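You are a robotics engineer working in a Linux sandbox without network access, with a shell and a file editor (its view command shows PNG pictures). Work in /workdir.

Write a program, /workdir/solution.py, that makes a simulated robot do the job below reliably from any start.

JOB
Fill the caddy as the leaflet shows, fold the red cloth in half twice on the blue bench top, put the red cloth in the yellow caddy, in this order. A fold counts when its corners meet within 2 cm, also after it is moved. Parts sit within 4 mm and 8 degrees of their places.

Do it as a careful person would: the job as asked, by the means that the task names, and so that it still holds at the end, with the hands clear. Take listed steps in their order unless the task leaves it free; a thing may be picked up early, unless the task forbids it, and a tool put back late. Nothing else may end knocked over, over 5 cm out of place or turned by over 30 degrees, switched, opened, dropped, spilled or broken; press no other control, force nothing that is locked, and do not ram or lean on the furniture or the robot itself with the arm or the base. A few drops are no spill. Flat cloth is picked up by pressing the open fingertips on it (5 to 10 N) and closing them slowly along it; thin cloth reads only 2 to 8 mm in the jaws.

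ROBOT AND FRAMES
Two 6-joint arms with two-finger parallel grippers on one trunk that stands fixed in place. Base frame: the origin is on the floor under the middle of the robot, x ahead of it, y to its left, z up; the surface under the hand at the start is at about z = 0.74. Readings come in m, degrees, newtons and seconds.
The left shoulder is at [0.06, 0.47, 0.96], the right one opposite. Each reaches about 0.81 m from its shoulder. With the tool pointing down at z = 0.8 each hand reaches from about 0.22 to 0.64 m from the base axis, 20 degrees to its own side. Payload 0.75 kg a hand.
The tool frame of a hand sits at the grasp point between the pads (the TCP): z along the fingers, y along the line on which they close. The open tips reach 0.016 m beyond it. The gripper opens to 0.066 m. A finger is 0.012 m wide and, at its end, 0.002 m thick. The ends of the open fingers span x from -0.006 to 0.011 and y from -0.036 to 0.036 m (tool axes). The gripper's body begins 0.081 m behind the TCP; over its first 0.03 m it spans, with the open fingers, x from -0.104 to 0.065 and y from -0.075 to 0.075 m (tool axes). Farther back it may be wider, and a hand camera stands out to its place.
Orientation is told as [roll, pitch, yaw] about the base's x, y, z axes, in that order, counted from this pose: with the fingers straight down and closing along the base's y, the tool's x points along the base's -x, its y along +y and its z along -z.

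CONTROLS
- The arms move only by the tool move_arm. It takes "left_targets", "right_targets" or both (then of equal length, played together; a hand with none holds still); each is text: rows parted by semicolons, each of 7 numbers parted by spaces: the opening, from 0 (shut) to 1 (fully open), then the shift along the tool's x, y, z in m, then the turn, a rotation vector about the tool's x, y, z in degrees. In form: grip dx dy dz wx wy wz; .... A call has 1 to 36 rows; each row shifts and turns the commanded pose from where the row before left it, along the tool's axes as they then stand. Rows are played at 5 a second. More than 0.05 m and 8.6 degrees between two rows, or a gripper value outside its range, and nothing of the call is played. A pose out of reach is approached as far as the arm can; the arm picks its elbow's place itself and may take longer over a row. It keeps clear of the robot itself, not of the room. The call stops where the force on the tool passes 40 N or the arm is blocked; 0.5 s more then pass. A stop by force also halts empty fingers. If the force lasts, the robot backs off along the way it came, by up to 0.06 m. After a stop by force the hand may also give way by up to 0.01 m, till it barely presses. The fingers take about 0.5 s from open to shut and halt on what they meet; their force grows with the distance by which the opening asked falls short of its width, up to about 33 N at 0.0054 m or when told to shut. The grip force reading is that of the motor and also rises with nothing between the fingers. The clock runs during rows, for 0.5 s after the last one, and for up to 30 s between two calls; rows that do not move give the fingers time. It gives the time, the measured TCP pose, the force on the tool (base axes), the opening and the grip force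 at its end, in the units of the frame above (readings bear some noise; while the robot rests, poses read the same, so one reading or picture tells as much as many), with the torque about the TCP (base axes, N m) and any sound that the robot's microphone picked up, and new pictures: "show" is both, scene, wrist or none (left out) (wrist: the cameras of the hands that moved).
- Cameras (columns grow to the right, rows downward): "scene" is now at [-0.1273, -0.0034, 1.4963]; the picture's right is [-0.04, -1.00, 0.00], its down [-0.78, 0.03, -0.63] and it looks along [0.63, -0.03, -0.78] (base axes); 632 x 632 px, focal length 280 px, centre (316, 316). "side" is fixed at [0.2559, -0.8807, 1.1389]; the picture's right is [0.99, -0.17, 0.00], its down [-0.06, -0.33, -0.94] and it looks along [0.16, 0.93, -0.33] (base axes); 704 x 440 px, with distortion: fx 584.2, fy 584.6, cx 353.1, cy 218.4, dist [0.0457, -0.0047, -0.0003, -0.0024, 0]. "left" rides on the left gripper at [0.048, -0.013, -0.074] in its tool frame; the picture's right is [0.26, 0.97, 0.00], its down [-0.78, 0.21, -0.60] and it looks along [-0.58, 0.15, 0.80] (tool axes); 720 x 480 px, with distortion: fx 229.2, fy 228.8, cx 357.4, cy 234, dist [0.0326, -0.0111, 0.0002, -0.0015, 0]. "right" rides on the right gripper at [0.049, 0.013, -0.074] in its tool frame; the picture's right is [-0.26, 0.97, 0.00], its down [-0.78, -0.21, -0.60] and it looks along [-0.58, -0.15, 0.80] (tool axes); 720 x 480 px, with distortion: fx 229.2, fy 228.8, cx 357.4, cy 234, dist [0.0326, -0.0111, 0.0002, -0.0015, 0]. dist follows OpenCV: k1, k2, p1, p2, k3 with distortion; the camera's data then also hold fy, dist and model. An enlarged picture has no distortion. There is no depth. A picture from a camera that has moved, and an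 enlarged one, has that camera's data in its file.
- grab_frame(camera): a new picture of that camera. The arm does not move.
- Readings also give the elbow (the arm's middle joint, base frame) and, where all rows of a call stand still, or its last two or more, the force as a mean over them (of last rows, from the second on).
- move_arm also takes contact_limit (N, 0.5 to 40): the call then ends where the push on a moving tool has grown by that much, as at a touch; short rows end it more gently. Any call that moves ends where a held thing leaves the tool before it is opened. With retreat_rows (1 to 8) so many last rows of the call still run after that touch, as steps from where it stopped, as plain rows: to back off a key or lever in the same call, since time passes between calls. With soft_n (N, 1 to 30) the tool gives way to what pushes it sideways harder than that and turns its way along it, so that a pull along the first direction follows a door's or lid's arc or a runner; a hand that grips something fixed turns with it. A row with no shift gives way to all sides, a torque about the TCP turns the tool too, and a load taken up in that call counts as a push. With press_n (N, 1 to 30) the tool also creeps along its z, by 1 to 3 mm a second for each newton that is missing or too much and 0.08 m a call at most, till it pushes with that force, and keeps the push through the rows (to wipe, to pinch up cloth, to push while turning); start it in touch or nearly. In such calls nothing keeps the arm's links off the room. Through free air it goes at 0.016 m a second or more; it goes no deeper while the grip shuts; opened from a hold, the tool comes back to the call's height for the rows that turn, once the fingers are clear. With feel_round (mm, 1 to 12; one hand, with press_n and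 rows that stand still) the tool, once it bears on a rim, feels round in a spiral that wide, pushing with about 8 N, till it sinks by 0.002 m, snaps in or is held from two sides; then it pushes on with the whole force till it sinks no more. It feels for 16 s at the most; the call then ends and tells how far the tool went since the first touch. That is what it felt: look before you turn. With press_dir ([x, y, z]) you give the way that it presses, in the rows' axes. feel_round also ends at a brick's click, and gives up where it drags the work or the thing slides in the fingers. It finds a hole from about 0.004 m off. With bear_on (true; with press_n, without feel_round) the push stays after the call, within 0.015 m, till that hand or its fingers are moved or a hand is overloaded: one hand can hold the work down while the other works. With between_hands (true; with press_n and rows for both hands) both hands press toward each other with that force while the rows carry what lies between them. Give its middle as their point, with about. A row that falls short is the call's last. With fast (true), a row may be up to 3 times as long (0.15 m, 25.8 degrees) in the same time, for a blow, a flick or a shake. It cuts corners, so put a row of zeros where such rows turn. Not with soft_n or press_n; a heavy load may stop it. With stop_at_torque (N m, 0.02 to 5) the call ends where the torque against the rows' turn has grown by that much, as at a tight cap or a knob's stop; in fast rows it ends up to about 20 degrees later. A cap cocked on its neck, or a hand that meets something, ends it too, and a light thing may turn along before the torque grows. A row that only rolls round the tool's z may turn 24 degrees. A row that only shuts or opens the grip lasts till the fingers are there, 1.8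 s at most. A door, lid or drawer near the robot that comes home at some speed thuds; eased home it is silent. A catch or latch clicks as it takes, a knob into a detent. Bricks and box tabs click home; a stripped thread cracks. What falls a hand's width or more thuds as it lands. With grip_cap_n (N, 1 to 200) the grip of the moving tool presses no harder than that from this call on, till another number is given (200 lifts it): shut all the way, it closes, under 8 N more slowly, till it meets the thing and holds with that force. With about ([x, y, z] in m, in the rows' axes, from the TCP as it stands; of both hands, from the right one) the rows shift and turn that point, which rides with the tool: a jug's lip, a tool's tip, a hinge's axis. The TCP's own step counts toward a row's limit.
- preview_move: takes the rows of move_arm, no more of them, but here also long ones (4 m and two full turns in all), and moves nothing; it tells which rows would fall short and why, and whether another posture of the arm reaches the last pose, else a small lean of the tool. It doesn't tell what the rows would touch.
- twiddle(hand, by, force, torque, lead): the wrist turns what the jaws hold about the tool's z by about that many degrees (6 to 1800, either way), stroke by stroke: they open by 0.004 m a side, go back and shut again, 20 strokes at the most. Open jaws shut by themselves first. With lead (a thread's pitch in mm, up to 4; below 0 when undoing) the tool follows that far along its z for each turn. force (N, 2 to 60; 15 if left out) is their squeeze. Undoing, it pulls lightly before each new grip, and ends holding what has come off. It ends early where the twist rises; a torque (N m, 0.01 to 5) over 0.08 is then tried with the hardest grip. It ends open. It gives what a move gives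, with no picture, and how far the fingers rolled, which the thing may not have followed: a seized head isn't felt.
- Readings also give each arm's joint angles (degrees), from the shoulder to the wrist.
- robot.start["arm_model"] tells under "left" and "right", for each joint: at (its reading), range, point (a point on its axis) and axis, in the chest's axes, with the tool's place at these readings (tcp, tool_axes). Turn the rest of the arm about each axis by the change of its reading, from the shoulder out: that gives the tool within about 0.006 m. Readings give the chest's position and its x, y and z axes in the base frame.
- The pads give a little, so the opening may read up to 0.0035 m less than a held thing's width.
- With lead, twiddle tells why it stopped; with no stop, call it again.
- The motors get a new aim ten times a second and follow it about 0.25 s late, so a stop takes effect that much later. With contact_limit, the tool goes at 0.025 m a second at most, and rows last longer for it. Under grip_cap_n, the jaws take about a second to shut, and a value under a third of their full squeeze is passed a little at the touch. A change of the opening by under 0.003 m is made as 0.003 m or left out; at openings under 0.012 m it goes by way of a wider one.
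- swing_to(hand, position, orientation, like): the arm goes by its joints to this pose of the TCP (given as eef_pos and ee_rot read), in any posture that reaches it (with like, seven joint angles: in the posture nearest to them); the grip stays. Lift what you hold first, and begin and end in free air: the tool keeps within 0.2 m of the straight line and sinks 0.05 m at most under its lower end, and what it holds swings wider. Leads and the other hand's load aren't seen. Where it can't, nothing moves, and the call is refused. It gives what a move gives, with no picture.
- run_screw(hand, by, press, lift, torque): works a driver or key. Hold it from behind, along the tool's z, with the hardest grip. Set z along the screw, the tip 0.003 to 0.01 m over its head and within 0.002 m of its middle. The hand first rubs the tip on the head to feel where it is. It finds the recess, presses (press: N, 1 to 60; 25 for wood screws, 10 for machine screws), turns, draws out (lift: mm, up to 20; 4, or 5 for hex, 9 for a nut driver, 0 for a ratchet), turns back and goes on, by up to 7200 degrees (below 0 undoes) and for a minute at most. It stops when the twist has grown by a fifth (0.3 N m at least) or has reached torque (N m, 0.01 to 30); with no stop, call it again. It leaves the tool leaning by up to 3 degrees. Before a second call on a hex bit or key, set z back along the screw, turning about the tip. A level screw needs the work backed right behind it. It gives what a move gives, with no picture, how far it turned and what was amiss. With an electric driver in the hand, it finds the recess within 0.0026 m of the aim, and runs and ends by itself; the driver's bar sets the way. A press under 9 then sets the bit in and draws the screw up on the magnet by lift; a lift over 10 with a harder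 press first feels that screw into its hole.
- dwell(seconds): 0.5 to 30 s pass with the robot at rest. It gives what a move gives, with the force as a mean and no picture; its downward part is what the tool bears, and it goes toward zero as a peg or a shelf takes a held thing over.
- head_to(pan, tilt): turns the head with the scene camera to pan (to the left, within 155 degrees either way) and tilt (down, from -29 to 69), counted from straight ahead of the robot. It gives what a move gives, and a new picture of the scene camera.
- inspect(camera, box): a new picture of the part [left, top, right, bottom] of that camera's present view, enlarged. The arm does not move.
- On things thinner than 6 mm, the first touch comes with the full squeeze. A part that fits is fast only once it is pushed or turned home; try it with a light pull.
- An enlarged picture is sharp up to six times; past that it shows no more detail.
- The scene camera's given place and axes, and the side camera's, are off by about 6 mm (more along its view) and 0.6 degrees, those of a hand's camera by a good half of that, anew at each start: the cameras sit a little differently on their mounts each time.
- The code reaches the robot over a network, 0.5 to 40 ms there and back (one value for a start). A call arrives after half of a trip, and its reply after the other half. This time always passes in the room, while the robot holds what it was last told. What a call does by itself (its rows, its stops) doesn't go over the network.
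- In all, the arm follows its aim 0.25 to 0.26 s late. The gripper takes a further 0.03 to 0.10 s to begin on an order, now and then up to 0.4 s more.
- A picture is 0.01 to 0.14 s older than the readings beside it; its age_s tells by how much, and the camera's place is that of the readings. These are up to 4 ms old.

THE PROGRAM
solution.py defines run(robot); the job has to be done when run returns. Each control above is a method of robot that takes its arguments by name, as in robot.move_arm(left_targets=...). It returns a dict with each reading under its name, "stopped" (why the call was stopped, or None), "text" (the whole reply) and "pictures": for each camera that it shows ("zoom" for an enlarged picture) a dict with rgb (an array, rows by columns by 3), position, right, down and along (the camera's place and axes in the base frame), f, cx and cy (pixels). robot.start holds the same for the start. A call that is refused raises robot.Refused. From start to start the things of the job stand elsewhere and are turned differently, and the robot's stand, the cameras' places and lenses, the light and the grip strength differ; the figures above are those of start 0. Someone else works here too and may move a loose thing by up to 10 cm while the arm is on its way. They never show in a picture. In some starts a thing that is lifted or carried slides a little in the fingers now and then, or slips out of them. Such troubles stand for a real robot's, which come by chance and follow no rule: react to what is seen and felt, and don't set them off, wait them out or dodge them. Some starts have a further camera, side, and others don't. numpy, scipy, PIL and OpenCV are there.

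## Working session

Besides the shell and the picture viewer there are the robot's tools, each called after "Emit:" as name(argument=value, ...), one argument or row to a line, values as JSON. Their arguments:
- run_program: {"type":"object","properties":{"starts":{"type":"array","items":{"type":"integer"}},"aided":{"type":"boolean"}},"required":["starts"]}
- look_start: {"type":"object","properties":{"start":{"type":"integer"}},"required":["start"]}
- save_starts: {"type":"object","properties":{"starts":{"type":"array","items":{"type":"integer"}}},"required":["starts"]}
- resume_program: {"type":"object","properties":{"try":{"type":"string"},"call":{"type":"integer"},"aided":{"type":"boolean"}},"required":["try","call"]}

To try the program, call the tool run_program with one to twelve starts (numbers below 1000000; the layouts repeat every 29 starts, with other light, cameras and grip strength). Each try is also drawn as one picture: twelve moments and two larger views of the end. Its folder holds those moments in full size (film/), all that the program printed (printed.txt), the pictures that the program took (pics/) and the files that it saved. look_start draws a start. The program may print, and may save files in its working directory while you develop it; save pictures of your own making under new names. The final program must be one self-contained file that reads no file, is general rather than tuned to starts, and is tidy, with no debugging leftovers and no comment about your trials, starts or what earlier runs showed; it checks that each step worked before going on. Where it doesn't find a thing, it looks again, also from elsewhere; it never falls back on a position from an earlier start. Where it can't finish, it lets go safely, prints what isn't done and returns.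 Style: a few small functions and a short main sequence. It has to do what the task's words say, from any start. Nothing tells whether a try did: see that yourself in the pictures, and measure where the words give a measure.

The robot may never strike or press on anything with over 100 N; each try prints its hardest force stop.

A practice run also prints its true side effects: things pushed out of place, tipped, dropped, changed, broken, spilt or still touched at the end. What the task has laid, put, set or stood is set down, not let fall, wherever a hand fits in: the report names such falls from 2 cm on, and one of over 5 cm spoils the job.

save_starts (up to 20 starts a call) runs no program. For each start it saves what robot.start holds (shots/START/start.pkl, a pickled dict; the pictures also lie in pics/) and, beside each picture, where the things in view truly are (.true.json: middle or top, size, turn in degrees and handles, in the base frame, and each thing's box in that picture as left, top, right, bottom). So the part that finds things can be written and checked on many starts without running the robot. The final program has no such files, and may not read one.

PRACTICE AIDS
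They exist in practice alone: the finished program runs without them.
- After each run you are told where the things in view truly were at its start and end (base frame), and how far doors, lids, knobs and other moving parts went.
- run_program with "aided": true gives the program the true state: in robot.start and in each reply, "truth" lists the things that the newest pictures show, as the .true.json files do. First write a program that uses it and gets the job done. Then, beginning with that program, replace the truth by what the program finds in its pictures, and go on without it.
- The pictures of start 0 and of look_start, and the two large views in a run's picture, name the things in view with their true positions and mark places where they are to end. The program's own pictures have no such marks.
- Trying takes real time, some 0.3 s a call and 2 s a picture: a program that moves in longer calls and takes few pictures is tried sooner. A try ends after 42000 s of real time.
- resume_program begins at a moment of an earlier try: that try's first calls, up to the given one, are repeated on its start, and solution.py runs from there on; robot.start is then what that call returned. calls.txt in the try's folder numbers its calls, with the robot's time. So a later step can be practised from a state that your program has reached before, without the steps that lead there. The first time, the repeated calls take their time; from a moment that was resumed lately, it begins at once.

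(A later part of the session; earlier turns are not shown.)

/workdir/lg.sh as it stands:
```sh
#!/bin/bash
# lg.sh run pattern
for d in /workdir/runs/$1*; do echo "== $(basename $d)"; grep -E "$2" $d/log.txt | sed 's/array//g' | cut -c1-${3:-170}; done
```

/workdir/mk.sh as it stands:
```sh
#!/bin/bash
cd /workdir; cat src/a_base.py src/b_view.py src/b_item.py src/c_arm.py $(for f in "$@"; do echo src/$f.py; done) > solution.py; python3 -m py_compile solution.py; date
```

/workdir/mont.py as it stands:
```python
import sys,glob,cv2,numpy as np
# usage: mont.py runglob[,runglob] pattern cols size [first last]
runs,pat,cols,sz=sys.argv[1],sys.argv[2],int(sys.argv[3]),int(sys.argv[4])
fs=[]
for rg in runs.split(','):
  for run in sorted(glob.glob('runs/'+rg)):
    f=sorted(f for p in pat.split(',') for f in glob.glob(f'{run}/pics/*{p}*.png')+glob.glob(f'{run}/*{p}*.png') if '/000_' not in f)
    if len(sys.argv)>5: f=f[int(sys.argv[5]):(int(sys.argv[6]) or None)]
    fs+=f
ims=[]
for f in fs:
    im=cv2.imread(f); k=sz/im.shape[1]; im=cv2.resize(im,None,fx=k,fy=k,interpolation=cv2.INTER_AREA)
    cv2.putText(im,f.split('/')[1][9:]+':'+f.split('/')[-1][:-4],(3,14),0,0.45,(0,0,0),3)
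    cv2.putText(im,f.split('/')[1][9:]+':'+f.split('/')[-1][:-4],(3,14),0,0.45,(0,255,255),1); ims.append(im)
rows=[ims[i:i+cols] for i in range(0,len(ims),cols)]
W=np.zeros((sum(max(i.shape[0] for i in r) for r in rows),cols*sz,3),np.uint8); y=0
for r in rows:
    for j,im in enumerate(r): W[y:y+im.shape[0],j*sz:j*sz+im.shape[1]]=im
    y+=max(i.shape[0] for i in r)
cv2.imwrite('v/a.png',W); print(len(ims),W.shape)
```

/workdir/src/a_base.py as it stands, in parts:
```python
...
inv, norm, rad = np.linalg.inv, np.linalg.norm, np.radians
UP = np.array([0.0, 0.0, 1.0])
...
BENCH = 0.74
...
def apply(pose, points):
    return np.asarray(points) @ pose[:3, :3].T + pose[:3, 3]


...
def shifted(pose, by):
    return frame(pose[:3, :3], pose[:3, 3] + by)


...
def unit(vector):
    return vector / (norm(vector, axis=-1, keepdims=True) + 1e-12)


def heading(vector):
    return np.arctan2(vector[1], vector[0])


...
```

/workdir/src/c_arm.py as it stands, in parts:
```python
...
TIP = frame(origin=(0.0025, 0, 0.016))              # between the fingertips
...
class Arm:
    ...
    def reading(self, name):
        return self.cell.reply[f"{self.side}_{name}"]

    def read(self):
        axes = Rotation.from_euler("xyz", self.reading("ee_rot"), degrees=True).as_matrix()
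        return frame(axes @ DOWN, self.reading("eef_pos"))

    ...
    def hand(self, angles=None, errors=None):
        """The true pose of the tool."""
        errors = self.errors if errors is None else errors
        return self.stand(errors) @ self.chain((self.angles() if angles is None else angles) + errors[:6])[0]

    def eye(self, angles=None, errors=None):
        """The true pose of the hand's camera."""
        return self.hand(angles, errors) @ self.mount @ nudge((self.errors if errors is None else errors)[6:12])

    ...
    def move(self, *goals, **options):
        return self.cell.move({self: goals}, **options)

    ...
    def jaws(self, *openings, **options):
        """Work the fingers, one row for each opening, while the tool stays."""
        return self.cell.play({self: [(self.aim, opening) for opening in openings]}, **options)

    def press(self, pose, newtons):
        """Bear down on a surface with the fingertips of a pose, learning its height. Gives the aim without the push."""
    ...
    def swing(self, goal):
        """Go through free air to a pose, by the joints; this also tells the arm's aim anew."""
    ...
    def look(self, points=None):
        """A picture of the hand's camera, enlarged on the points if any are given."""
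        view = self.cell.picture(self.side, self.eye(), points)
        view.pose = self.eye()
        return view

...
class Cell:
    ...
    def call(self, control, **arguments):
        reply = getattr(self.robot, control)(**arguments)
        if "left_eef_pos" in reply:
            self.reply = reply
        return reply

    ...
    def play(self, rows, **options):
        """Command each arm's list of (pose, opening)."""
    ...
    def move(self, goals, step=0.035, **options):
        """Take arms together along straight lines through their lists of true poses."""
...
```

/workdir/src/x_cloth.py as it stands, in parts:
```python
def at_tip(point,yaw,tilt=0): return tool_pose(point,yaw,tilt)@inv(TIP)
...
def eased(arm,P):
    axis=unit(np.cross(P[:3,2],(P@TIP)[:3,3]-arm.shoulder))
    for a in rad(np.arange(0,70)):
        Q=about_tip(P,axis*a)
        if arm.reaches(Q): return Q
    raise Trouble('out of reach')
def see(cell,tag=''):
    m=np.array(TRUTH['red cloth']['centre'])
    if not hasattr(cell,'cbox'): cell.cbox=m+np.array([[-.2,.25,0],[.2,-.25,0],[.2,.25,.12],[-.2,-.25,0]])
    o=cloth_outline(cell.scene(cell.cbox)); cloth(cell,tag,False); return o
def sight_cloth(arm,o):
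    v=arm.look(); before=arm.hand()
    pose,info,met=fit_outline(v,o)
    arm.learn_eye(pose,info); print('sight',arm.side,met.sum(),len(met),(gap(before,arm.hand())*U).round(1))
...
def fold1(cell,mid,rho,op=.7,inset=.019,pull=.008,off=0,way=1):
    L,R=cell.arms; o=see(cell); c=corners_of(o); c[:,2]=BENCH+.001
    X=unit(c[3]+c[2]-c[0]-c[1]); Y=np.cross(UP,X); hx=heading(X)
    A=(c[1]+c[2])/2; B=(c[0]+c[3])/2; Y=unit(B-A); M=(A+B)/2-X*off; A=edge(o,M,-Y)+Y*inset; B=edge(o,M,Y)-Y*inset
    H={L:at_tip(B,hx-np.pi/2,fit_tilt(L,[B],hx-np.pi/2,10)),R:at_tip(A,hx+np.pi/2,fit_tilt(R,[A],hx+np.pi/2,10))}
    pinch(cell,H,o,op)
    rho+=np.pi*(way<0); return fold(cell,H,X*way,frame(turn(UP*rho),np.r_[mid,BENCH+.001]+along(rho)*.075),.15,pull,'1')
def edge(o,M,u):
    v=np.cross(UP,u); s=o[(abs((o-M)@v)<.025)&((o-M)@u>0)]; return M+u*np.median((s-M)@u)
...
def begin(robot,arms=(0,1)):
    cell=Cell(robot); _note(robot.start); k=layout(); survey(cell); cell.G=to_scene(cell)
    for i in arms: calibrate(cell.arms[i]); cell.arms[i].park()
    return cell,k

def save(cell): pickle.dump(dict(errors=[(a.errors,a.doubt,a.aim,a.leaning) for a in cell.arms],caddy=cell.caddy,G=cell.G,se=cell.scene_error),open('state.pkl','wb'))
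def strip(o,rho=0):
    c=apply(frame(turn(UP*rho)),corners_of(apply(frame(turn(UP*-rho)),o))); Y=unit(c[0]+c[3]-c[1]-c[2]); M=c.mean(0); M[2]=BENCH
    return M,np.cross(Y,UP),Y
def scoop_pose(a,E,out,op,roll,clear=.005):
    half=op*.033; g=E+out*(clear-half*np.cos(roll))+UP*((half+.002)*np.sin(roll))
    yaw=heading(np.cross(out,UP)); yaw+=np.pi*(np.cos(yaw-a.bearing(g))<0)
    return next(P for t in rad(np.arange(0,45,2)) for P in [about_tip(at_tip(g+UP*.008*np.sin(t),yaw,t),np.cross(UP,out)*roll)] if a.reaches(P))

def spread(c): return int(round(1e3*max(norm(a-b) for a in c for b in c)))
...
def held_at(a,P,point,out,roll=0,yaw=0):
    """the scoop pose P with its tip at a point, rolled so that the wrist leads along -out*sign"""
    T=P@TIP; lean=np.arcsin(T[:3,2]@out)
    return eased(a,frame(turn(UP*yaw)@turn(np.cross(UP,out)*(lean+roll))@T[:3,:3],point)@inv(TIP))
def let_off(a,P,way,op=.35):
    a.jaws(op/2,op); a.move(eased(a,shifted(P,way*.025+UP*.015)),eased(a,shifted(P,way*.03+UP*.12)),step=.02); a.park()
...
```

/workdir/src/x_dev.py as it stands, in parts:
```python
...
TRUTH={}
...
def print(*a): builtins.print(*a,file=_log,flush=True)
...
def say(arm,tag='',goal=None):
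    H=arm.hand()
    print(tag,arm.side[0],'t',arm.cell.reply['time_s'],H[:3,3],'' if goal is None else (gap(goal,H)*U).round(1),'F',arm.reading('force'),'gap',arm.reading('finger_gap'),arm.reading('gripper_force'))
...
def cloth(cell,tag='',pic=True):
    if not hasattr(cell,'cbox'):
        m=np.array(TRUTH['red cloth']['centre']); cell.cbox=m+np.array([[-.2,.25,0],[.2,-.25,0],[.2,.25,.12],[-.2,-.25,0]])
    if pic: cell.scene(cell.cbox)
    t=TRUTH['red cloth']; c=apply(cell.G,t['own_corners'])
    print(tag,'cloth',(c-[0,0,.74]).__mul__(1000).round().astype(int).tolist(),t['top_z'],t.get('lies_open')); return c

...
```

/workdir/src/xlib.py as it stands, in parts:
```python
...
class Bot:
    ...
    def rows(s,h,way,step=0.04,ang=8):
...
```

```bash
cd /workdir; cat >> src/x_cloth.py <<'E'

def shut(cell,a,light,op,drift=np.zeros(3),steps=6):
    pushed=a.aim; rows=[(shifted(pushed,drift*s),op*(1-s)) for s in np.r_[np.linspace(0,1,steps+1)[1:],1,1]]
    for i in range(3):
        try: cell.play({a:rows}); break
        except Trouble: a.stopped=False; a.aim=a.read(); rows=rows[-3:]
    say(a,'shut'); a.stopped=False; cell.play({a:[(shifted(light,drift),0)]})
def approach(a,P,o,op):
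    a.swing(eased(a,shifted(P,UP*.14))); a.jaws(1)
    if o is not None: sight_cloth(a,o)
    a.jaws(op)
def scoop2(cell,a,o,out_hint,op=.6,roll=5,clear=.005,n=7,keep=1):
    M,X,Y=strip(o); out=max((X,-X,Y,-Y),key=lambda u:u@out_hint)
    E=edge(o,M,out); P=scoop_pose(a,E,out,op,rad(roll),clear); approach(a,P,o,op)
    light=a.press(P,n); say(a,'press',P); print('torque',a.reading('torque')); a.look(); drift=-out*op*.033*keep
    shut(cell,a,light,op,drift); a.look(); return shifted(P,drift),out
def flip(cell,a,o,hint,up,down,**k):
    P,out=scoop2(cell,a,o,hint,**k); S=(P@TIP)[:3,3]; S[2]=BENCH
    half=len(up)//2
    for part in (up[:half],up[half:]):
        a.move(*[held_at(a,P,S-out*s+UP*h,out,rad(r)) for s,h,r in part],step=.02); a.look(); cloth(cell,'mid')
    c=apply(cell.G,TRUTH['red cloth']['own_corners']); low=c[[1,2]]
    tip=(a.hand()@TIP)[:3,3]; v=np.cross(UP,out)
    goal=S-out*((S-low.mean(0))@out-.03); d=goal-tip; d[2]=0; h0=tip[2]-BENCH
    poses=[held_at(a,P,goal-d*(1-s)+UP*max(h0*h,.012),out,-rad(r)) for s,h,r in down]
    a.move(*poses[:2],step=.02); a.look(); cloth(cell,'down'); a.move(*poses[2:],step=.02); a.look()
    let_off(a,poses[-1],-out)
    o=see(cell,'2done'); print('SPREAD2',spread(np.array(TRUTH['red cloth']['own_corners']))); return o
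E
cat > src/e16.py <<'E'
@guarded
def run(robot):
    cell,k=begin(robot); L,R=cell.arms; X,Y=np.eye(3)[:2]
    o=fold1(cell,(.40,.14),0,way=-1,off=.001); save(cell)
    if k==21: flip(cell,L,o,Y,[(0,.02,0),(.02,.06,0),(.06,.1,0),(.1,.14,0),(.13,.17,0),(.16,.18,0)],[(.25,.9,8),(.5,.68,15),(.75,.38,15),(1,0,15)],n=12,roll=5.5)
    if k==12: flip(cell,L,o,Y,[(0,.02,0),(.0,.07,0),(.0,.12,0),(.0,.16,0),(.0,.2,0),(.02,.2,0)],[(.25,.85,8),(.5,.6,15),(.75,.32,15),(1,0,15)],n=12,roll=5.5,op=.5)
    if k==19: flip(cell,L,o,Y,[(0,.02,0),(.015,.07,20),(.05,.12,25),(.09,.155,15),(.13,.175,5),(.17,.18,-5)],[(.3,.93,25),(.6,.72,35),(.85,.4,35),(1,0,30)],n=7,roll=7,op=.5)
    if k in (6,16,22):
        M,X,Y=strip(o); E=edge(o,M,-X); P=at_tip(E+X*.012+UP*.002,heading(X),rad(15)); approach(L,P,o,.7); light=L.press(P,7); L.look(); shut(cell,L,light,.7)
        S=(P@TIP)[:3,3]
        if k==6:
            for h,t in ((.05,15),(.1,5),(.16,-10),(.28,-25)):
                L.move(eased(L,at_tip(S+UP*h+X*h*.3,heading(X),rad(t))),step=.02); cloth(cell,f'h{h}'); cell.call('grab_frame',camera='right') 
            T=S+X*.084; u=unit(-X*.15+Y*.19); 
            L.move(*[eased(L,at_tip(T+u*.22*(s-.3)+UP*h,heading(X),rad(t))) for s,h,t in ((0,.25,-25),(0,.21,-25),(.25,.18,-20),(.5,.13,-10),(.75,.07,0),(1,.012,5))],step=.02)
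            let_off(L,L.hand(),u); see(cell,'2done')
        else:
            h={16:.06,22:.09}[k]
            L.move(shifted(P,UP*h),step=.015); cloth(cell,'ruck'); L.move(shifted(P,UP*h*.45),step=.015); L.jaws(.2,.35); L.look()
            Q=at_tip(M+UP*.008,heading(X),0); L.move(shifted(P,UP*h*.3+X*.02),Q,step=.01); L.look(); cloth(cell,'slid'); L.jaws(.2,.1,0,0); say(L,'shut')
            L.move(shifted(Q,UP*.1),step=.02); cloth(cell,'half'); L.move(shifted(Q,UP*.22),step=.02); cloth(cell,'hang'); L.look()
            L.move(*[held_at(L,Q,M+Y*(.08-.2*s)+UP*h,Y,-rad(15)*s) for s,h in ((0,.21),(0,.17),(.2,.155),(.4,.125),(.6,.085),(.8,.045),(1,.012))],step=.02)
            let_off(L,L.hand(),-Y); o=see(cell,'2done'); print('SPREAD2',spread(np.array(TRUTH['red cloth']['own_corners'])))
E
./mk.sh x_dev x_cloth e16
```

```text
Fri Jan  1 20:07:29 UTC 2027
```

Emit:
run_program(
  starts=[21,12,19,6,16,22],
  aided=true,
)

```text
start 21: the program ran to its end; ended at 92 s after 74 calls; force stops 0; side effects: none; picture: runs/025_start21/film.png
truly, at the start (base frame, m): red capped bottle middle [0.276, -0.443, 0.782], turned 178.0 degrees; green capped bottle middle [0.284, -0.244, 0.782], turned 101.0 degrees; blue capped bottle middle [0.326, -0.587, 0.782], turned 141.0 degrees; purple capped bottle middle [0.334, -0.172, 0.782], turned 89.0 degrees; small spirit bottle middle [0.439, -0.173, 0.785], turned -179.0 degrees; thermometer case middle [0.614, -0.236, 0.807], turned -87.0 degrees; black labelling marker middle [0.612, -0.188, 0.807], turned -87.0 degrees; red cloth middle [0.377, 0.079, 0.741], its own corners [[0.209, 0.266, 0.741], [0.237, -0.115, 0.742], [0.536, -0.102, 0.741], [0.508, 0.278, 0.741]], 100% lying open; blue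 bench top top [0.56, -0.045, 0.74], turned -90.0 degrees; yellow caddy top [0.447, -0.434, 0.745], turned 91.0 degrees; yellow caddy middle [0.447, -0.406, 0.757], turned 91.0 degrees; pen stand middle [0.613, -0.212, 0.755], turned -87.0 degrees
truly, at the end (base frame, m): red capped bottle middle [0.276, -0.443, 0.782], turned 178.0 degrees; green capped bottle middle [0.284, -0.244, 0.782], turned 101.0 degrees; blue capped bottle middle [0.326, -0.587, 0.782], turned 141.0 degrees; purple capped bottle middle [0.334, -0.172, 0.782], turned 89.0 degrees; small spirit bottle middle [0.439, -0.173, 0.785], turned -179.0 degrees; thermometer case middle [0.614, -0.236, 0.807], turned -87.0 degrees; black labelling marker middle [0.612, -0.188, 0.807], turned -87.0 degrees; red cloth middle [0.384, 0.062, 0.747], its own corners [[0.443, -0.022, 0.746], [0.447, -0.028, 0.741], [0.449, -0.039, 0.742], [0.445, -0.036, 0.745]], 28% lying open; blue bench top top [0.56, -0.045, 0.74], turned -90.0 degrees; yellow caddy top [0.447, -0.434, 0.745], turned 91.0 degrees; yellow caddy middle [0.447, -0.406, 0.757], turned 91.0 degrees

start 12: the program ran to its end; ended at 105 s after 88 calls; force stops 0; side effects: none; picture: runs/025_start12/film.png
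truly, at the start (base frame, m): red capped bottle middle [0.269, -0.446, 0.782], turned -63.0 degrees; green capped bottle middle [0.274, -0.356, 0.782], turned -107.0 degrees; blue capped bottle middle [0.263, -0.554, 0.782], turned -49.0 degrees; purple capped bottle middle [0.42, -0.227, 0.782], turned 9.0 degrees; small spirit bottle middle [0.35, -0.222, 0.785], turned 122.0 degrees; thermometer case middle [0.643, -0.229, 0.807], turned -94.0 degrees; black labelling marker middle [0.646, -0.181, 0.807], turned -94.0 degrees; red cloth middle [0.415, 0.072, 0.741], its own corners [[0.259, 0.269, 0.741], [0.263, -0.113, 0.742], [0.562, -0.119, 0.741], [0.558, 0.263, 0.741]], 100% lying open; blue bench top top [0.56, -0.095, 0.74], turned -90.0 degrees; yellow caddy top [0.467, -0.477, 0.745], turned 75.0 degrees; yellow caddy middle [0.474, -0.45, 0.757], turned 75.0 degrees; leaflet middle [0.682, 0.089, 0.873], turned -89.0 degrees; pen stand middle [0.645, -0.205, 0.755], turned -94.0 degrees
truly, at the end (base frame, m): red capped bottle middle [0.269, -0.446, 0.782], turned -63.0 degrees; green capped bottle middle [0.274, -0.356, 0.782], turned -107.0 degrees; blue capped bottle middle [0.263, -0.554, 0.782], turned -49.0 degrees; purple capped bottle middle [0.42, -0.227, 0.782], turned 9.0 degrees; small spirit bottle middle [0.35, -0.222, 0.785], turned 122.0 degrees; thermometer case middle [0.643, -0.229, 0.807], turned -94.0 degrees; black labelling marker middle [0.646, -0.181, 0.807], turned -94.0 degrees; red cloth middle [0.375, 0.16, 0.747], its own corners [[0.44, 0.088, 0.747], [0.453, 0.078, 0.741], [0.452, 0.065, 0.741], [0.449, 0.082, 0.745]], 28% lying open; blue bench top top [0.56, -0.095, 0.74], turned -90.0 degrees; yellow caddy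 top [0.467, -0.477, 0.745], turned 75.0 degrees; yellow caddy middle [0.474, -0.45, 0.757], turned 75.0 degrees

start 19: the program ran to its end; ended at 95 s after 74 calls; force stops 0; side effects: none; picture: runs/025_start19/film.png
truly, at the start (base frame, m): red capped bottle middle [0.289, -0.35, 0.782], turned 92.0 degrees; green capped bottle middle [0.371, -0.133, 0.782], turned 115.0 degrees; blue capped bottle middle [0.24, -0.276, 0.782], turned -91.0 degrees; purple capped bottle middle [0.265, -0.432, 0.782], turned -9.0 degrees; small spirit bottle middle [0.232, -0.227, 0.785], turned -100.0 degrees; thermometer case middle [0.604, -0.099, 0.807], turned -100.0 degrees; black labelling marker middle [0.612, -0.052, 0.807], turned -100.0 degrees; red cloth middle [0.418, 0.088, 0.741], its own corners [[0.254, 0.279, 0.741], [0.274, -0.103, 0.742], [0.573, -0.097, 0.741], [0.553, 0.285, 0.741]], 100% lying open; blue bench top top [0.56, 0.005, 0.74], turned -90.0 degrees; yellow caddy top [0.509, -0.32, 0.745], turned -172.0 degrees; yellow caddy middle [0.481, -0.324, 0.757], turned -172.0 degrees; pen stand middle [0.608, -0.076, 0.755], turned -100.0 degrees; leaflet middle [0.769, 0.062, 0.873], turned -94.0 degrees
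truly, at the end (base frame, m): red capped bottle middle [0.289, -0.35, 0.782], turned 92.0 degrees; green capped bottle middle [0.37, -0.14, 0.782], turned 115.0 degrees; blue capped bottle middle [0.24, -0.276, 0.782], turned -91.0 degrees; purple capped bottle middle [0.265, -0.432, 0.782], turned -9.0 degrees; small spirit bottle middle [0.232, -0.227, 0.785], turned -100.0 degrees; thermometer case middle [0.604, -0.099, 0.807], turned -100.0 degrees; black labelling marker middle [0.612, -0.052, 0.807], turned -100.0 degrees; red cloth middle [0.388, 0.068, 0.748], its own corners [[0.445, -0.018, 0.758], [0.448, -0.019, 0.741], [0.449, -0.031, 0.742], [0.449, -0.031, 0.764]], 28% lying open; blue bench top top [0.56, 0.005, 0.74], turned -90.0 degrees; yellow caddy top [0.509, -0.32, 0.745], turned -172.0 degrees

start 6: the program ran to its end; ended at 111 s after 86 calls; force stops 0; side effects: none; picture: runs/025_start6/film.png
truly, at the start (base frame, m): red capped bottle middle [0.347, -0.332, 0.782], turned 48.0 degrees; green capped bottle middle [0.399, -0.254, 0.782], turned -22.0 degrees; blue capped bottle middle [0.354, -0.482, 0.782], turned -89.0 degrees; purple capped bottle middle [0.318, -0.593, 0.782], turned -29.0 degrees; small spirit bottle middle [0.311, -0.209, 0.785], turned -120.0 degrees; thermometer case middle [0.661, -0.174, 0.807], turned -106.0 degrees; black labelling marker middle [0.674, -0.128, 0.807], turned -106.0 degrees; red cloth middle [0.455, 0.02, 0.741], its own corners [[0.285, 0.205, 0.741], [0.318, -0.176, 0.742], [0.616, -0.159, 0.741], [0.583, 0.221, 0.741]], 100% lying open; blue bench top top [0.61, -0.095, 0.74], turned -90.0 degrees; yellow caddy top [0.574, -0.518, 0.745], turned 119.0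 degrees; yellow caddy middle [0.56, -0.494, 0.757], turned 119.0 degrees; pen stand middle [0.667, -0.151, 0.755], turned -106.0 degrees
truly, at the end (base frame, m): red capped bottle middle [0.347, -0.332, 0.782], turned 48.0 degrees; green capped bottle middle [0.399, -0.254, 0.782], turned -22.0 degrees; blue capped bottle middle [0.354, -0.482, 0.782], turned -89.0 degrees; purple capped bottle middle [0.318, -0.593, 0.782], turned -29.0 degrees; small spirit bottle middle [0.311, -0.209, 0.785], turned -120.0 degrees; thermometer case middle [0.661, -0.174, 0.807], turned -106.0 degrees; black labelling marker middle [0.674, -0.128, 0.807], turned -106.0 degrees; red cloth middle [0.372, 0.176, 0.754], its own corners [[0.405, 0.096, 0.756], [0.338, 0.062, 0.742], [0.462, 0.129, 0.741], [0.43, 0.095, 0.741]], 26% lying open; blue bench top top [0.61, -0.095, 0.74], turned -90.0 degrees; yellow caddy top [0.574, -0.518, 0.745], turned 119.0 degrees

start 16: the program ran to its end; ended at 112 s after 86 calls; force stops 0; side effects: none; picture: runs/025_start16/film.png
truly, at the start (base frame, m): red capped bottle middle [0.245, -0.377, 0.782], turned -179.0 degrees; green capped bottle middle [0.29, -0.186, 0.782], turned -55.0 degrees; blue capped bottle middle [0.268, -0.467, 0.782], turned 67.0 degrees; purple capped bottle middle [0.285, -0.256, 0.782], turned -70.0 degrees; small spirit bottle middle [0.296, -0.33, 0.785], turned 51.0 degrees; thermometer case middle [0.594, -0.124, 0.807], turned -88.0 degrees; black labelling marker middle [0.593, -0.076, 0.807], turned -88.0 degrees; red cloth middle [0.383, 0.118, 0.741], its own corners [[0.239, 0.324, 0.741], [0.221, -0.058, 0.742], [0.518, -0.081, 0.741], [0.537, 0.3, 0.741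]], 100% lying open; blue bench top top [0.56, 0.005, 0.74], turned -90.0 degrees; yellow caddy top [0.521, -0.32, 0.745], turned -121.0 degrees; yellow caddy middle [0.507, -0.344, 0.757], turned -121.0 degrees; pen stand middle [0.593, -0.1, 0.755], turned -88.0 degrees; leaflet middle [0.765, 0.106, 0.873], turned -94.0 degrees
truly, at the end (base frame, m): red capped bottle middle [0.245, -0.377, 0.782], turned -179.0 degrees; green capped bottle middle [0.29, -0.186, 0.782], turned -55.0 degrees; blue capped bottle middle [0.268, -0.467, 0.782], turned 67.0 degrees; purple capped bottle middle [0.285, -0.256, 0.782], turned -70.0 degrees; small spirit bottle middle [0.296, -0.33, 0.785], turned 51.0 degrees; thermometer case middle [0.594, -0.124, 0.807], turned -88.0 degrees; black labelling marker middle [0.593, -0.076, 0.807], turned -88.0 degrees; red cloth middle [0.37, 0.123, 0.757], its own corners [[0.365, 0.25, 0.741], [0.36, 0.111, 0.741], [0.387, 0.198, 0.741], [0.416, 0.212, 0.741]], 25% lying open; blue bench top top [0.56, 0.005, 0.74], turned -90.0 degrees; yellow caddy top [0.521, -0.32, 0.745], turned -121.0 degrees

start 22: the program ran to its end; ended at 123 s after 85 calls; force stops 0; side effects: none; picture: runs/025_start22/film.png
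truly, at the start (base frame, m): red capped bottle middle [0.297, -0.306, 0.782], turned -107.0 degrees; green capped bottle middle [0.274, -0.135, 0.782], turned -90.0 degrees; blue capped bottle middle [0.319, -0.209, 0.782], turned -173.0 degrees; purple capped bottle middle [0.34, -0.522, 0.782], turned 178.0 degrees; small spirit bottle middle [0.29, -0.4, 0.785], turned 161.0 degrees; thermometer case middle [0.663, -0.127, 0.807], turned -81.0 degrees; black labelling marker middle [0.655, -0.08, 0.807], turned -81.0 degrees; red cloth middle [0.388, 0.114, 0.741], its own corners [[0.209, 0.29, 0.741], [0.261, -0.089, 0.742], [0.558, -0.057, 0.741], [0.506, 0.321, 0.741]], 100% lying open; blue bench top top [0.56, 0.005, 0.74], turned -90.0 degrees; yellow caddy top [0.554, -0.321, 0.745], turned 172.0 degrees; yellow caddy middle [0.526, -0.317, 0.757], turned 172.0 degrees; pen stand middle [0.659, -0.104, 0.755], turned -81.0 degrees; leaflet middle [0.727, 0.201, 0.873], turned -99.0 degrees
truly, at the end (base frame, m): red capped bottle middle [0.297, -0.306, 0.782], turned -107.0 degrees; green capped bottle middle [0.274, -0.135, 0.782], turned -90.0 degrees; blue capped bottle middle [0.319, -0.209, 0.782], turned -173.0 degrees; purple capped bottle middle [0.34, -0.522, 0.782], turned 178.0 degrees; small spirit bottle middle [0.29, -0.4, 0.785], turned 161.0 degrees; thermometer case middle [0.663, -0.127, 0.807], turned -81.0 degrees; black labelling marker middle [0.655, -0.08, 0.807], turned -81.0 degrees; red cloth middle [0.349, 0.073, 0.753], its own corners [[0.366, 0.203, 0.741], [0.305, 0.143, 0.741], [0.29, 0.127, 0.747], [0.39, 0.171, 0.741]], 26% lying open; blue bench top top [0.56, 0.005, 0.74], turned -90.0 degrees; yellow caddy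 top [0.554, -0.321, 0.745], turned 172.0 degrees
```

```bash
cd /workdir; ./lg.sh 025 'cloth \[|SPREAD|STOP|Trouble|Refused|Error' 130 | grep -v -E '^( cloth|1up)'; python3 mont.py '025_start21,025_start12,025_start19' zoom 5 384 -5 0; cp v/a.png v/b.png; python3 mont.py '025_start6,025_start16,025_start22' zoom 5 384 -5 0; python3 -c "
import cv2,numpy as np
a=cv2.imread('v/b.png');b=cv2.imread('v/a.png');cv2.imwrite('v/a.png',np.vstack([a,b]))"
```

```text
== 025_start12
1done cloth [[444, 338, 1], [462, -40, 1], [460, -53, 1], [453, 326, 2]] 0.759 0.52
mid cloth [[396, 345, 92], [461, 4, 1], [459, -8, 1], [447, 331, 116]] 0.877 0.46
mid cloth [[387, 334, 188], [460, 81, 1], [460, 68, 1], [420, 335, 203]] 0.961 0.34
down cloth [[407, 243, 122], [460, 81, 1], [460, 68, 1], [457, 176, 130]] 0.88 0.3
2done cloth [[448, 90, 7], [461, 80, 1], [460, 67, 1], [457, 84, 5]] 0.787 0.28
SPREAD2 27
== 025_start16
STOP 49.6 stopped in row 4 (left hand): the held thing left the tool; the commanded pose is now the measured one
1done cloth [[423, 350, 1], [447, -31, 1], [445, -45, 1], [458, 336, 1]] 0.764 0.51
STOP 81.1 stopped in row 2 (left hand): the held thing left the tool; the commanded pose is now the measured one
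ruck cloth [[401, 345, 1], [432, -25, 1], [427, -39, 1], [433, 325, 1]] 0.812 0.46
slid cloth [[397, 348, 1], [431, -27, 1], [427, -42, 1], [430, 332, 1]] 0.778 0.48
half cloth [[383, 335, 1], [429, -10, 1], [445, 14, 2], [443, 273, 1]] 0.86 0.38
hang cloth [[355, 199, 1], [372, 95, 1], [392, 131, 42], [407, 153, 35]] 0.984 0.13
2done cloth [[363, 241, 1], [359, 102, 1], [385, 189, 1], [414, 203, 1]] 0.794 0.25
SPREAD2 139
== 025_start19
1done cloth [[453, 337, 1], [447, -45, 1], [449, -54, 2], [460, 323, 3]] 0.759 0.53
mid cloth [[418, 293, 107], [447, -29, 1], [447, -41, 2], [418, 291, 110]] 0.874 0.43
mid cloth [[428, 170, 185], [447, -29, 1], [447, -41, 2], [424, 175, 193]] 0.939 0.29
down cloth [[443, 61, 144], [447, -29, 1], [447, -41, 2], [438, 65, 158]] 0.898 0.28
2done cloth [[445, -27, 18], [448, -28, 1], [449, -40, 2], [449, -40, 24]] 0.793 0.28
SPREAD2 26
== 025_start21
1done cloth [[455, 335, 1], [451, -46, 1], [453, -58, 2], [460, 324, 2]] 0.759 0.53
mid cloth [[445, 242, 112], [451, -32, 1], [453, -43, 2], [453, 241, 116]] 0.856 0.41
mid cloth [[425, 170, 182], [451, -32, 1], [454, -43, 2], [428, 174, 181]] 0.94 0.3
down cloth [[447, 45, 122], [451, -32, 1], [454, -43, 2], [421, 9, 110]] 0.888 0.29
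2done cloth [[448, -26, 6], [452, -32, 1], [454, -43, 2], [450, -40, 5]] 0.776 0.28
SPREAD2 18
== 025_start22
1done cloth [[453, 335, 1], [455, -46, 1], [456, -54, 2], [429, 321, 3]] 0.763 0.52
ruck cloth [[417, 310, 1], [426, -2, 1], [429, 16, 3], [410, 279, 3]] 0.849 0.37
slid cloth [[415, 314, 1], [427, -1, 1], [432, 17, 3], [425, 279, 3]] 0.784 0.34
half cloth [[374, 277, 1], [403, 59, 1], [403, 78, 3], [398, 245, 2]] 0.874 0.22
hang cloth [[374, 171, 35], [319, 103, 55], [340, 150, 85], [393, 177, 43]] 0.995 0.14
2done cloth [[380, 203, 1], [319, 143, 1], [304, 127, 7], [404, 171, 1]] 0.787 0.26
SPREAD2 109
== 025_start6
1done cloth [[456, 334, 1], [450, -47, 1], [452, -58, 2], [462, 320, 2]] 0.759 0.53
h0.05 cloth [[434, 331, 1], [434, -45, 1], [436, -28, 3], [442, 312, 2]] 0.805 0.44
h0.1 cloth [[423, 304, 1], [434, -8, 1], [433, 8, 3], [431, 284, 2]] 0.854 0.34
h0.16 cloth [[426, 229, 1], [387, 77, 1], [384, 100, 1], [431, 208, 2]] 0.921 0.19
h0.28 cloth [[375, 138, 37], [367, 77, 94], [468, 100, 112], [436, 123, 65]] 1.039 0.15
2done cloth [[406, 101, 16], [339, 66, 2], [462, 135, 1], [431, 100, 1]] 0.787 0.26
15 (1152, 1920, 3)
15 (1152, 1920, 3)
```

View /workdir/v/a.png

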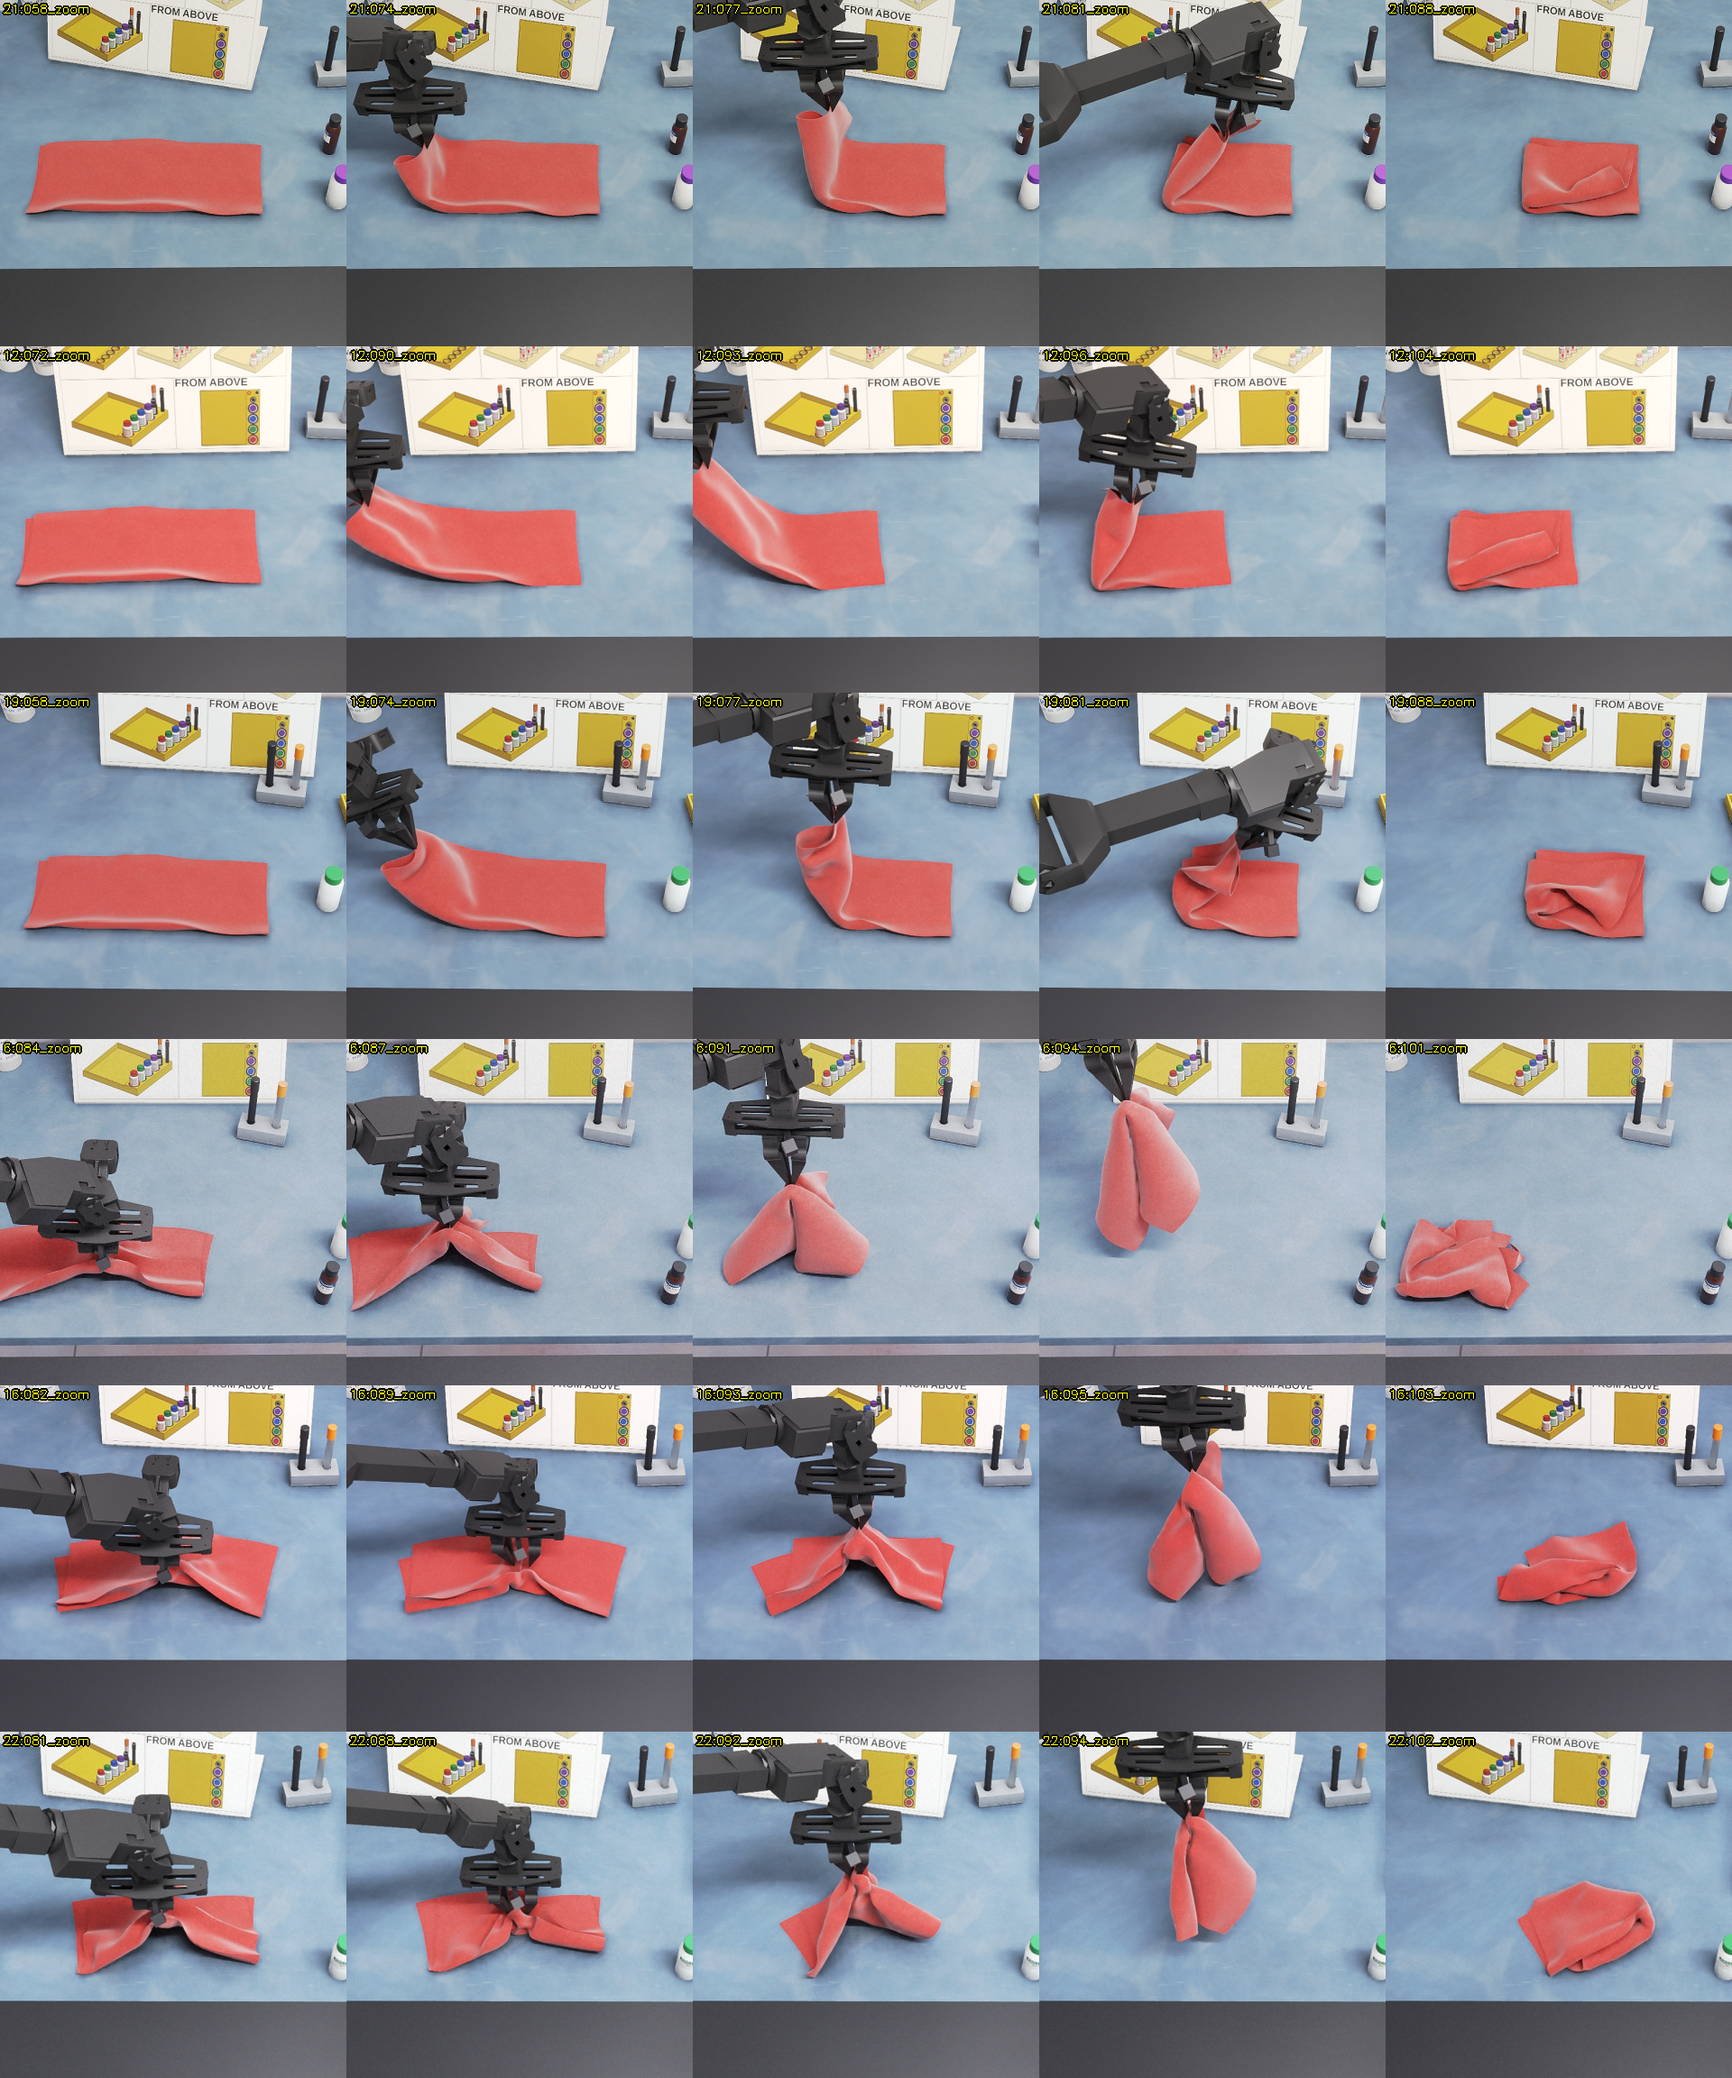

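```bash
cd /workdir; python3 mont.py '025_start21,025_start12,025_start19' left 5 384 -5 0;  grep -E "torque|^press l|^shut l" runs/025_start{21,12,19}/log.txt | cut -c6-150
```

```text
15 (768, 1920, 3)
025_start21/log.txt:press l t 40.5 [0.366 0.242 0.758] [-1.  -1.   0.5 -0.4 -0.2 -0.3] F [4.8, -4.1, 19.4] gap 0.0461 0.1
025_start21/log.txt:shut l t 48.4 [0.366 0.243 0.758] [-1.1 -0.5  0.5 -0.4 -0.2 -0.3] F [-0.1, -1.9, 20.7] gap 0.007 5.1
025_start21/log.txt:press l t 74.4 [0.393 0.314 0.757] [ 4.5  1.3 -0.7  0.2 -0.3 -0.4] F [4.9, -3.4, 16.8] gap 0.0397 0.1
025_start21/log.txt:torque [0.42, 0.33, -0.15]
025_start21/log.txt:shut l t 76.6 [0.39  0.301 0.758]  F [-7.6, 8.4, 22.6] gap 0.0086 25.3
025_start12/log.txt:press l t 53.6 [0.414 0.244 0.757] [-0.4 -0.5  0.3 -0.4 -0.3  0.1] F [6.4, -3.7, 16.9] gap 0.0459 0.0
025_start12/log.txt:shut l t 57.0 [0.414 0.245 0.757] [-0.9  0.2  0.3 -0.3 -0.4  0.1] F [6.2, -4.2, 15.6] gap 0.0026 24.2
025_start12/log.txt:press l t 83.5 [0.382 0.317 0.757] [-0.3 -0.4 -0.8 -0.1 -0.1  0.5] F [9.1, -4.0, 22.2] gap 0.0318 0.1
025_start12/log.txt:torque [0.4, -0.03, 0.08]
025_start12/log.txt:shut l t 85.7 [0.376 0.307 0.757]  F [-6.6, 10.3, 29.9] gap 0.0104 22.4
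025_start19/log.txt:press l t 41.4 [0.404 0.247 0.757] [-1.1 -0.4 -0.  -0.2 -0.1 -0.2] F [3.9, -2.1, 18.3] gap 0.046 0.1
025_start19/log.txt:shut l t 49.3 [0.404 0.247 0.757] [-1.5 -0.1 -0.  -0.1  0.1 -0.5] F [-2.3, 1.2, 17.7] gap 0.0026 27.6
025_start19/log.txt:press l t 76.5 [0.388 0.319 0.757] [-1.   1.8 -0.8  0.1  0.2 -0.2] F [-0.9, -0.1, 21.5] gap 0.0325 0.1
025_start19/log.txt:torque [0.35, 0.2, 0.04]
025_start19/log.txt:shut l t 78.7 [0.386 0.31  0.757]  F [-7.5, 6.9, 20.2] gap 0.0088 26.0
```

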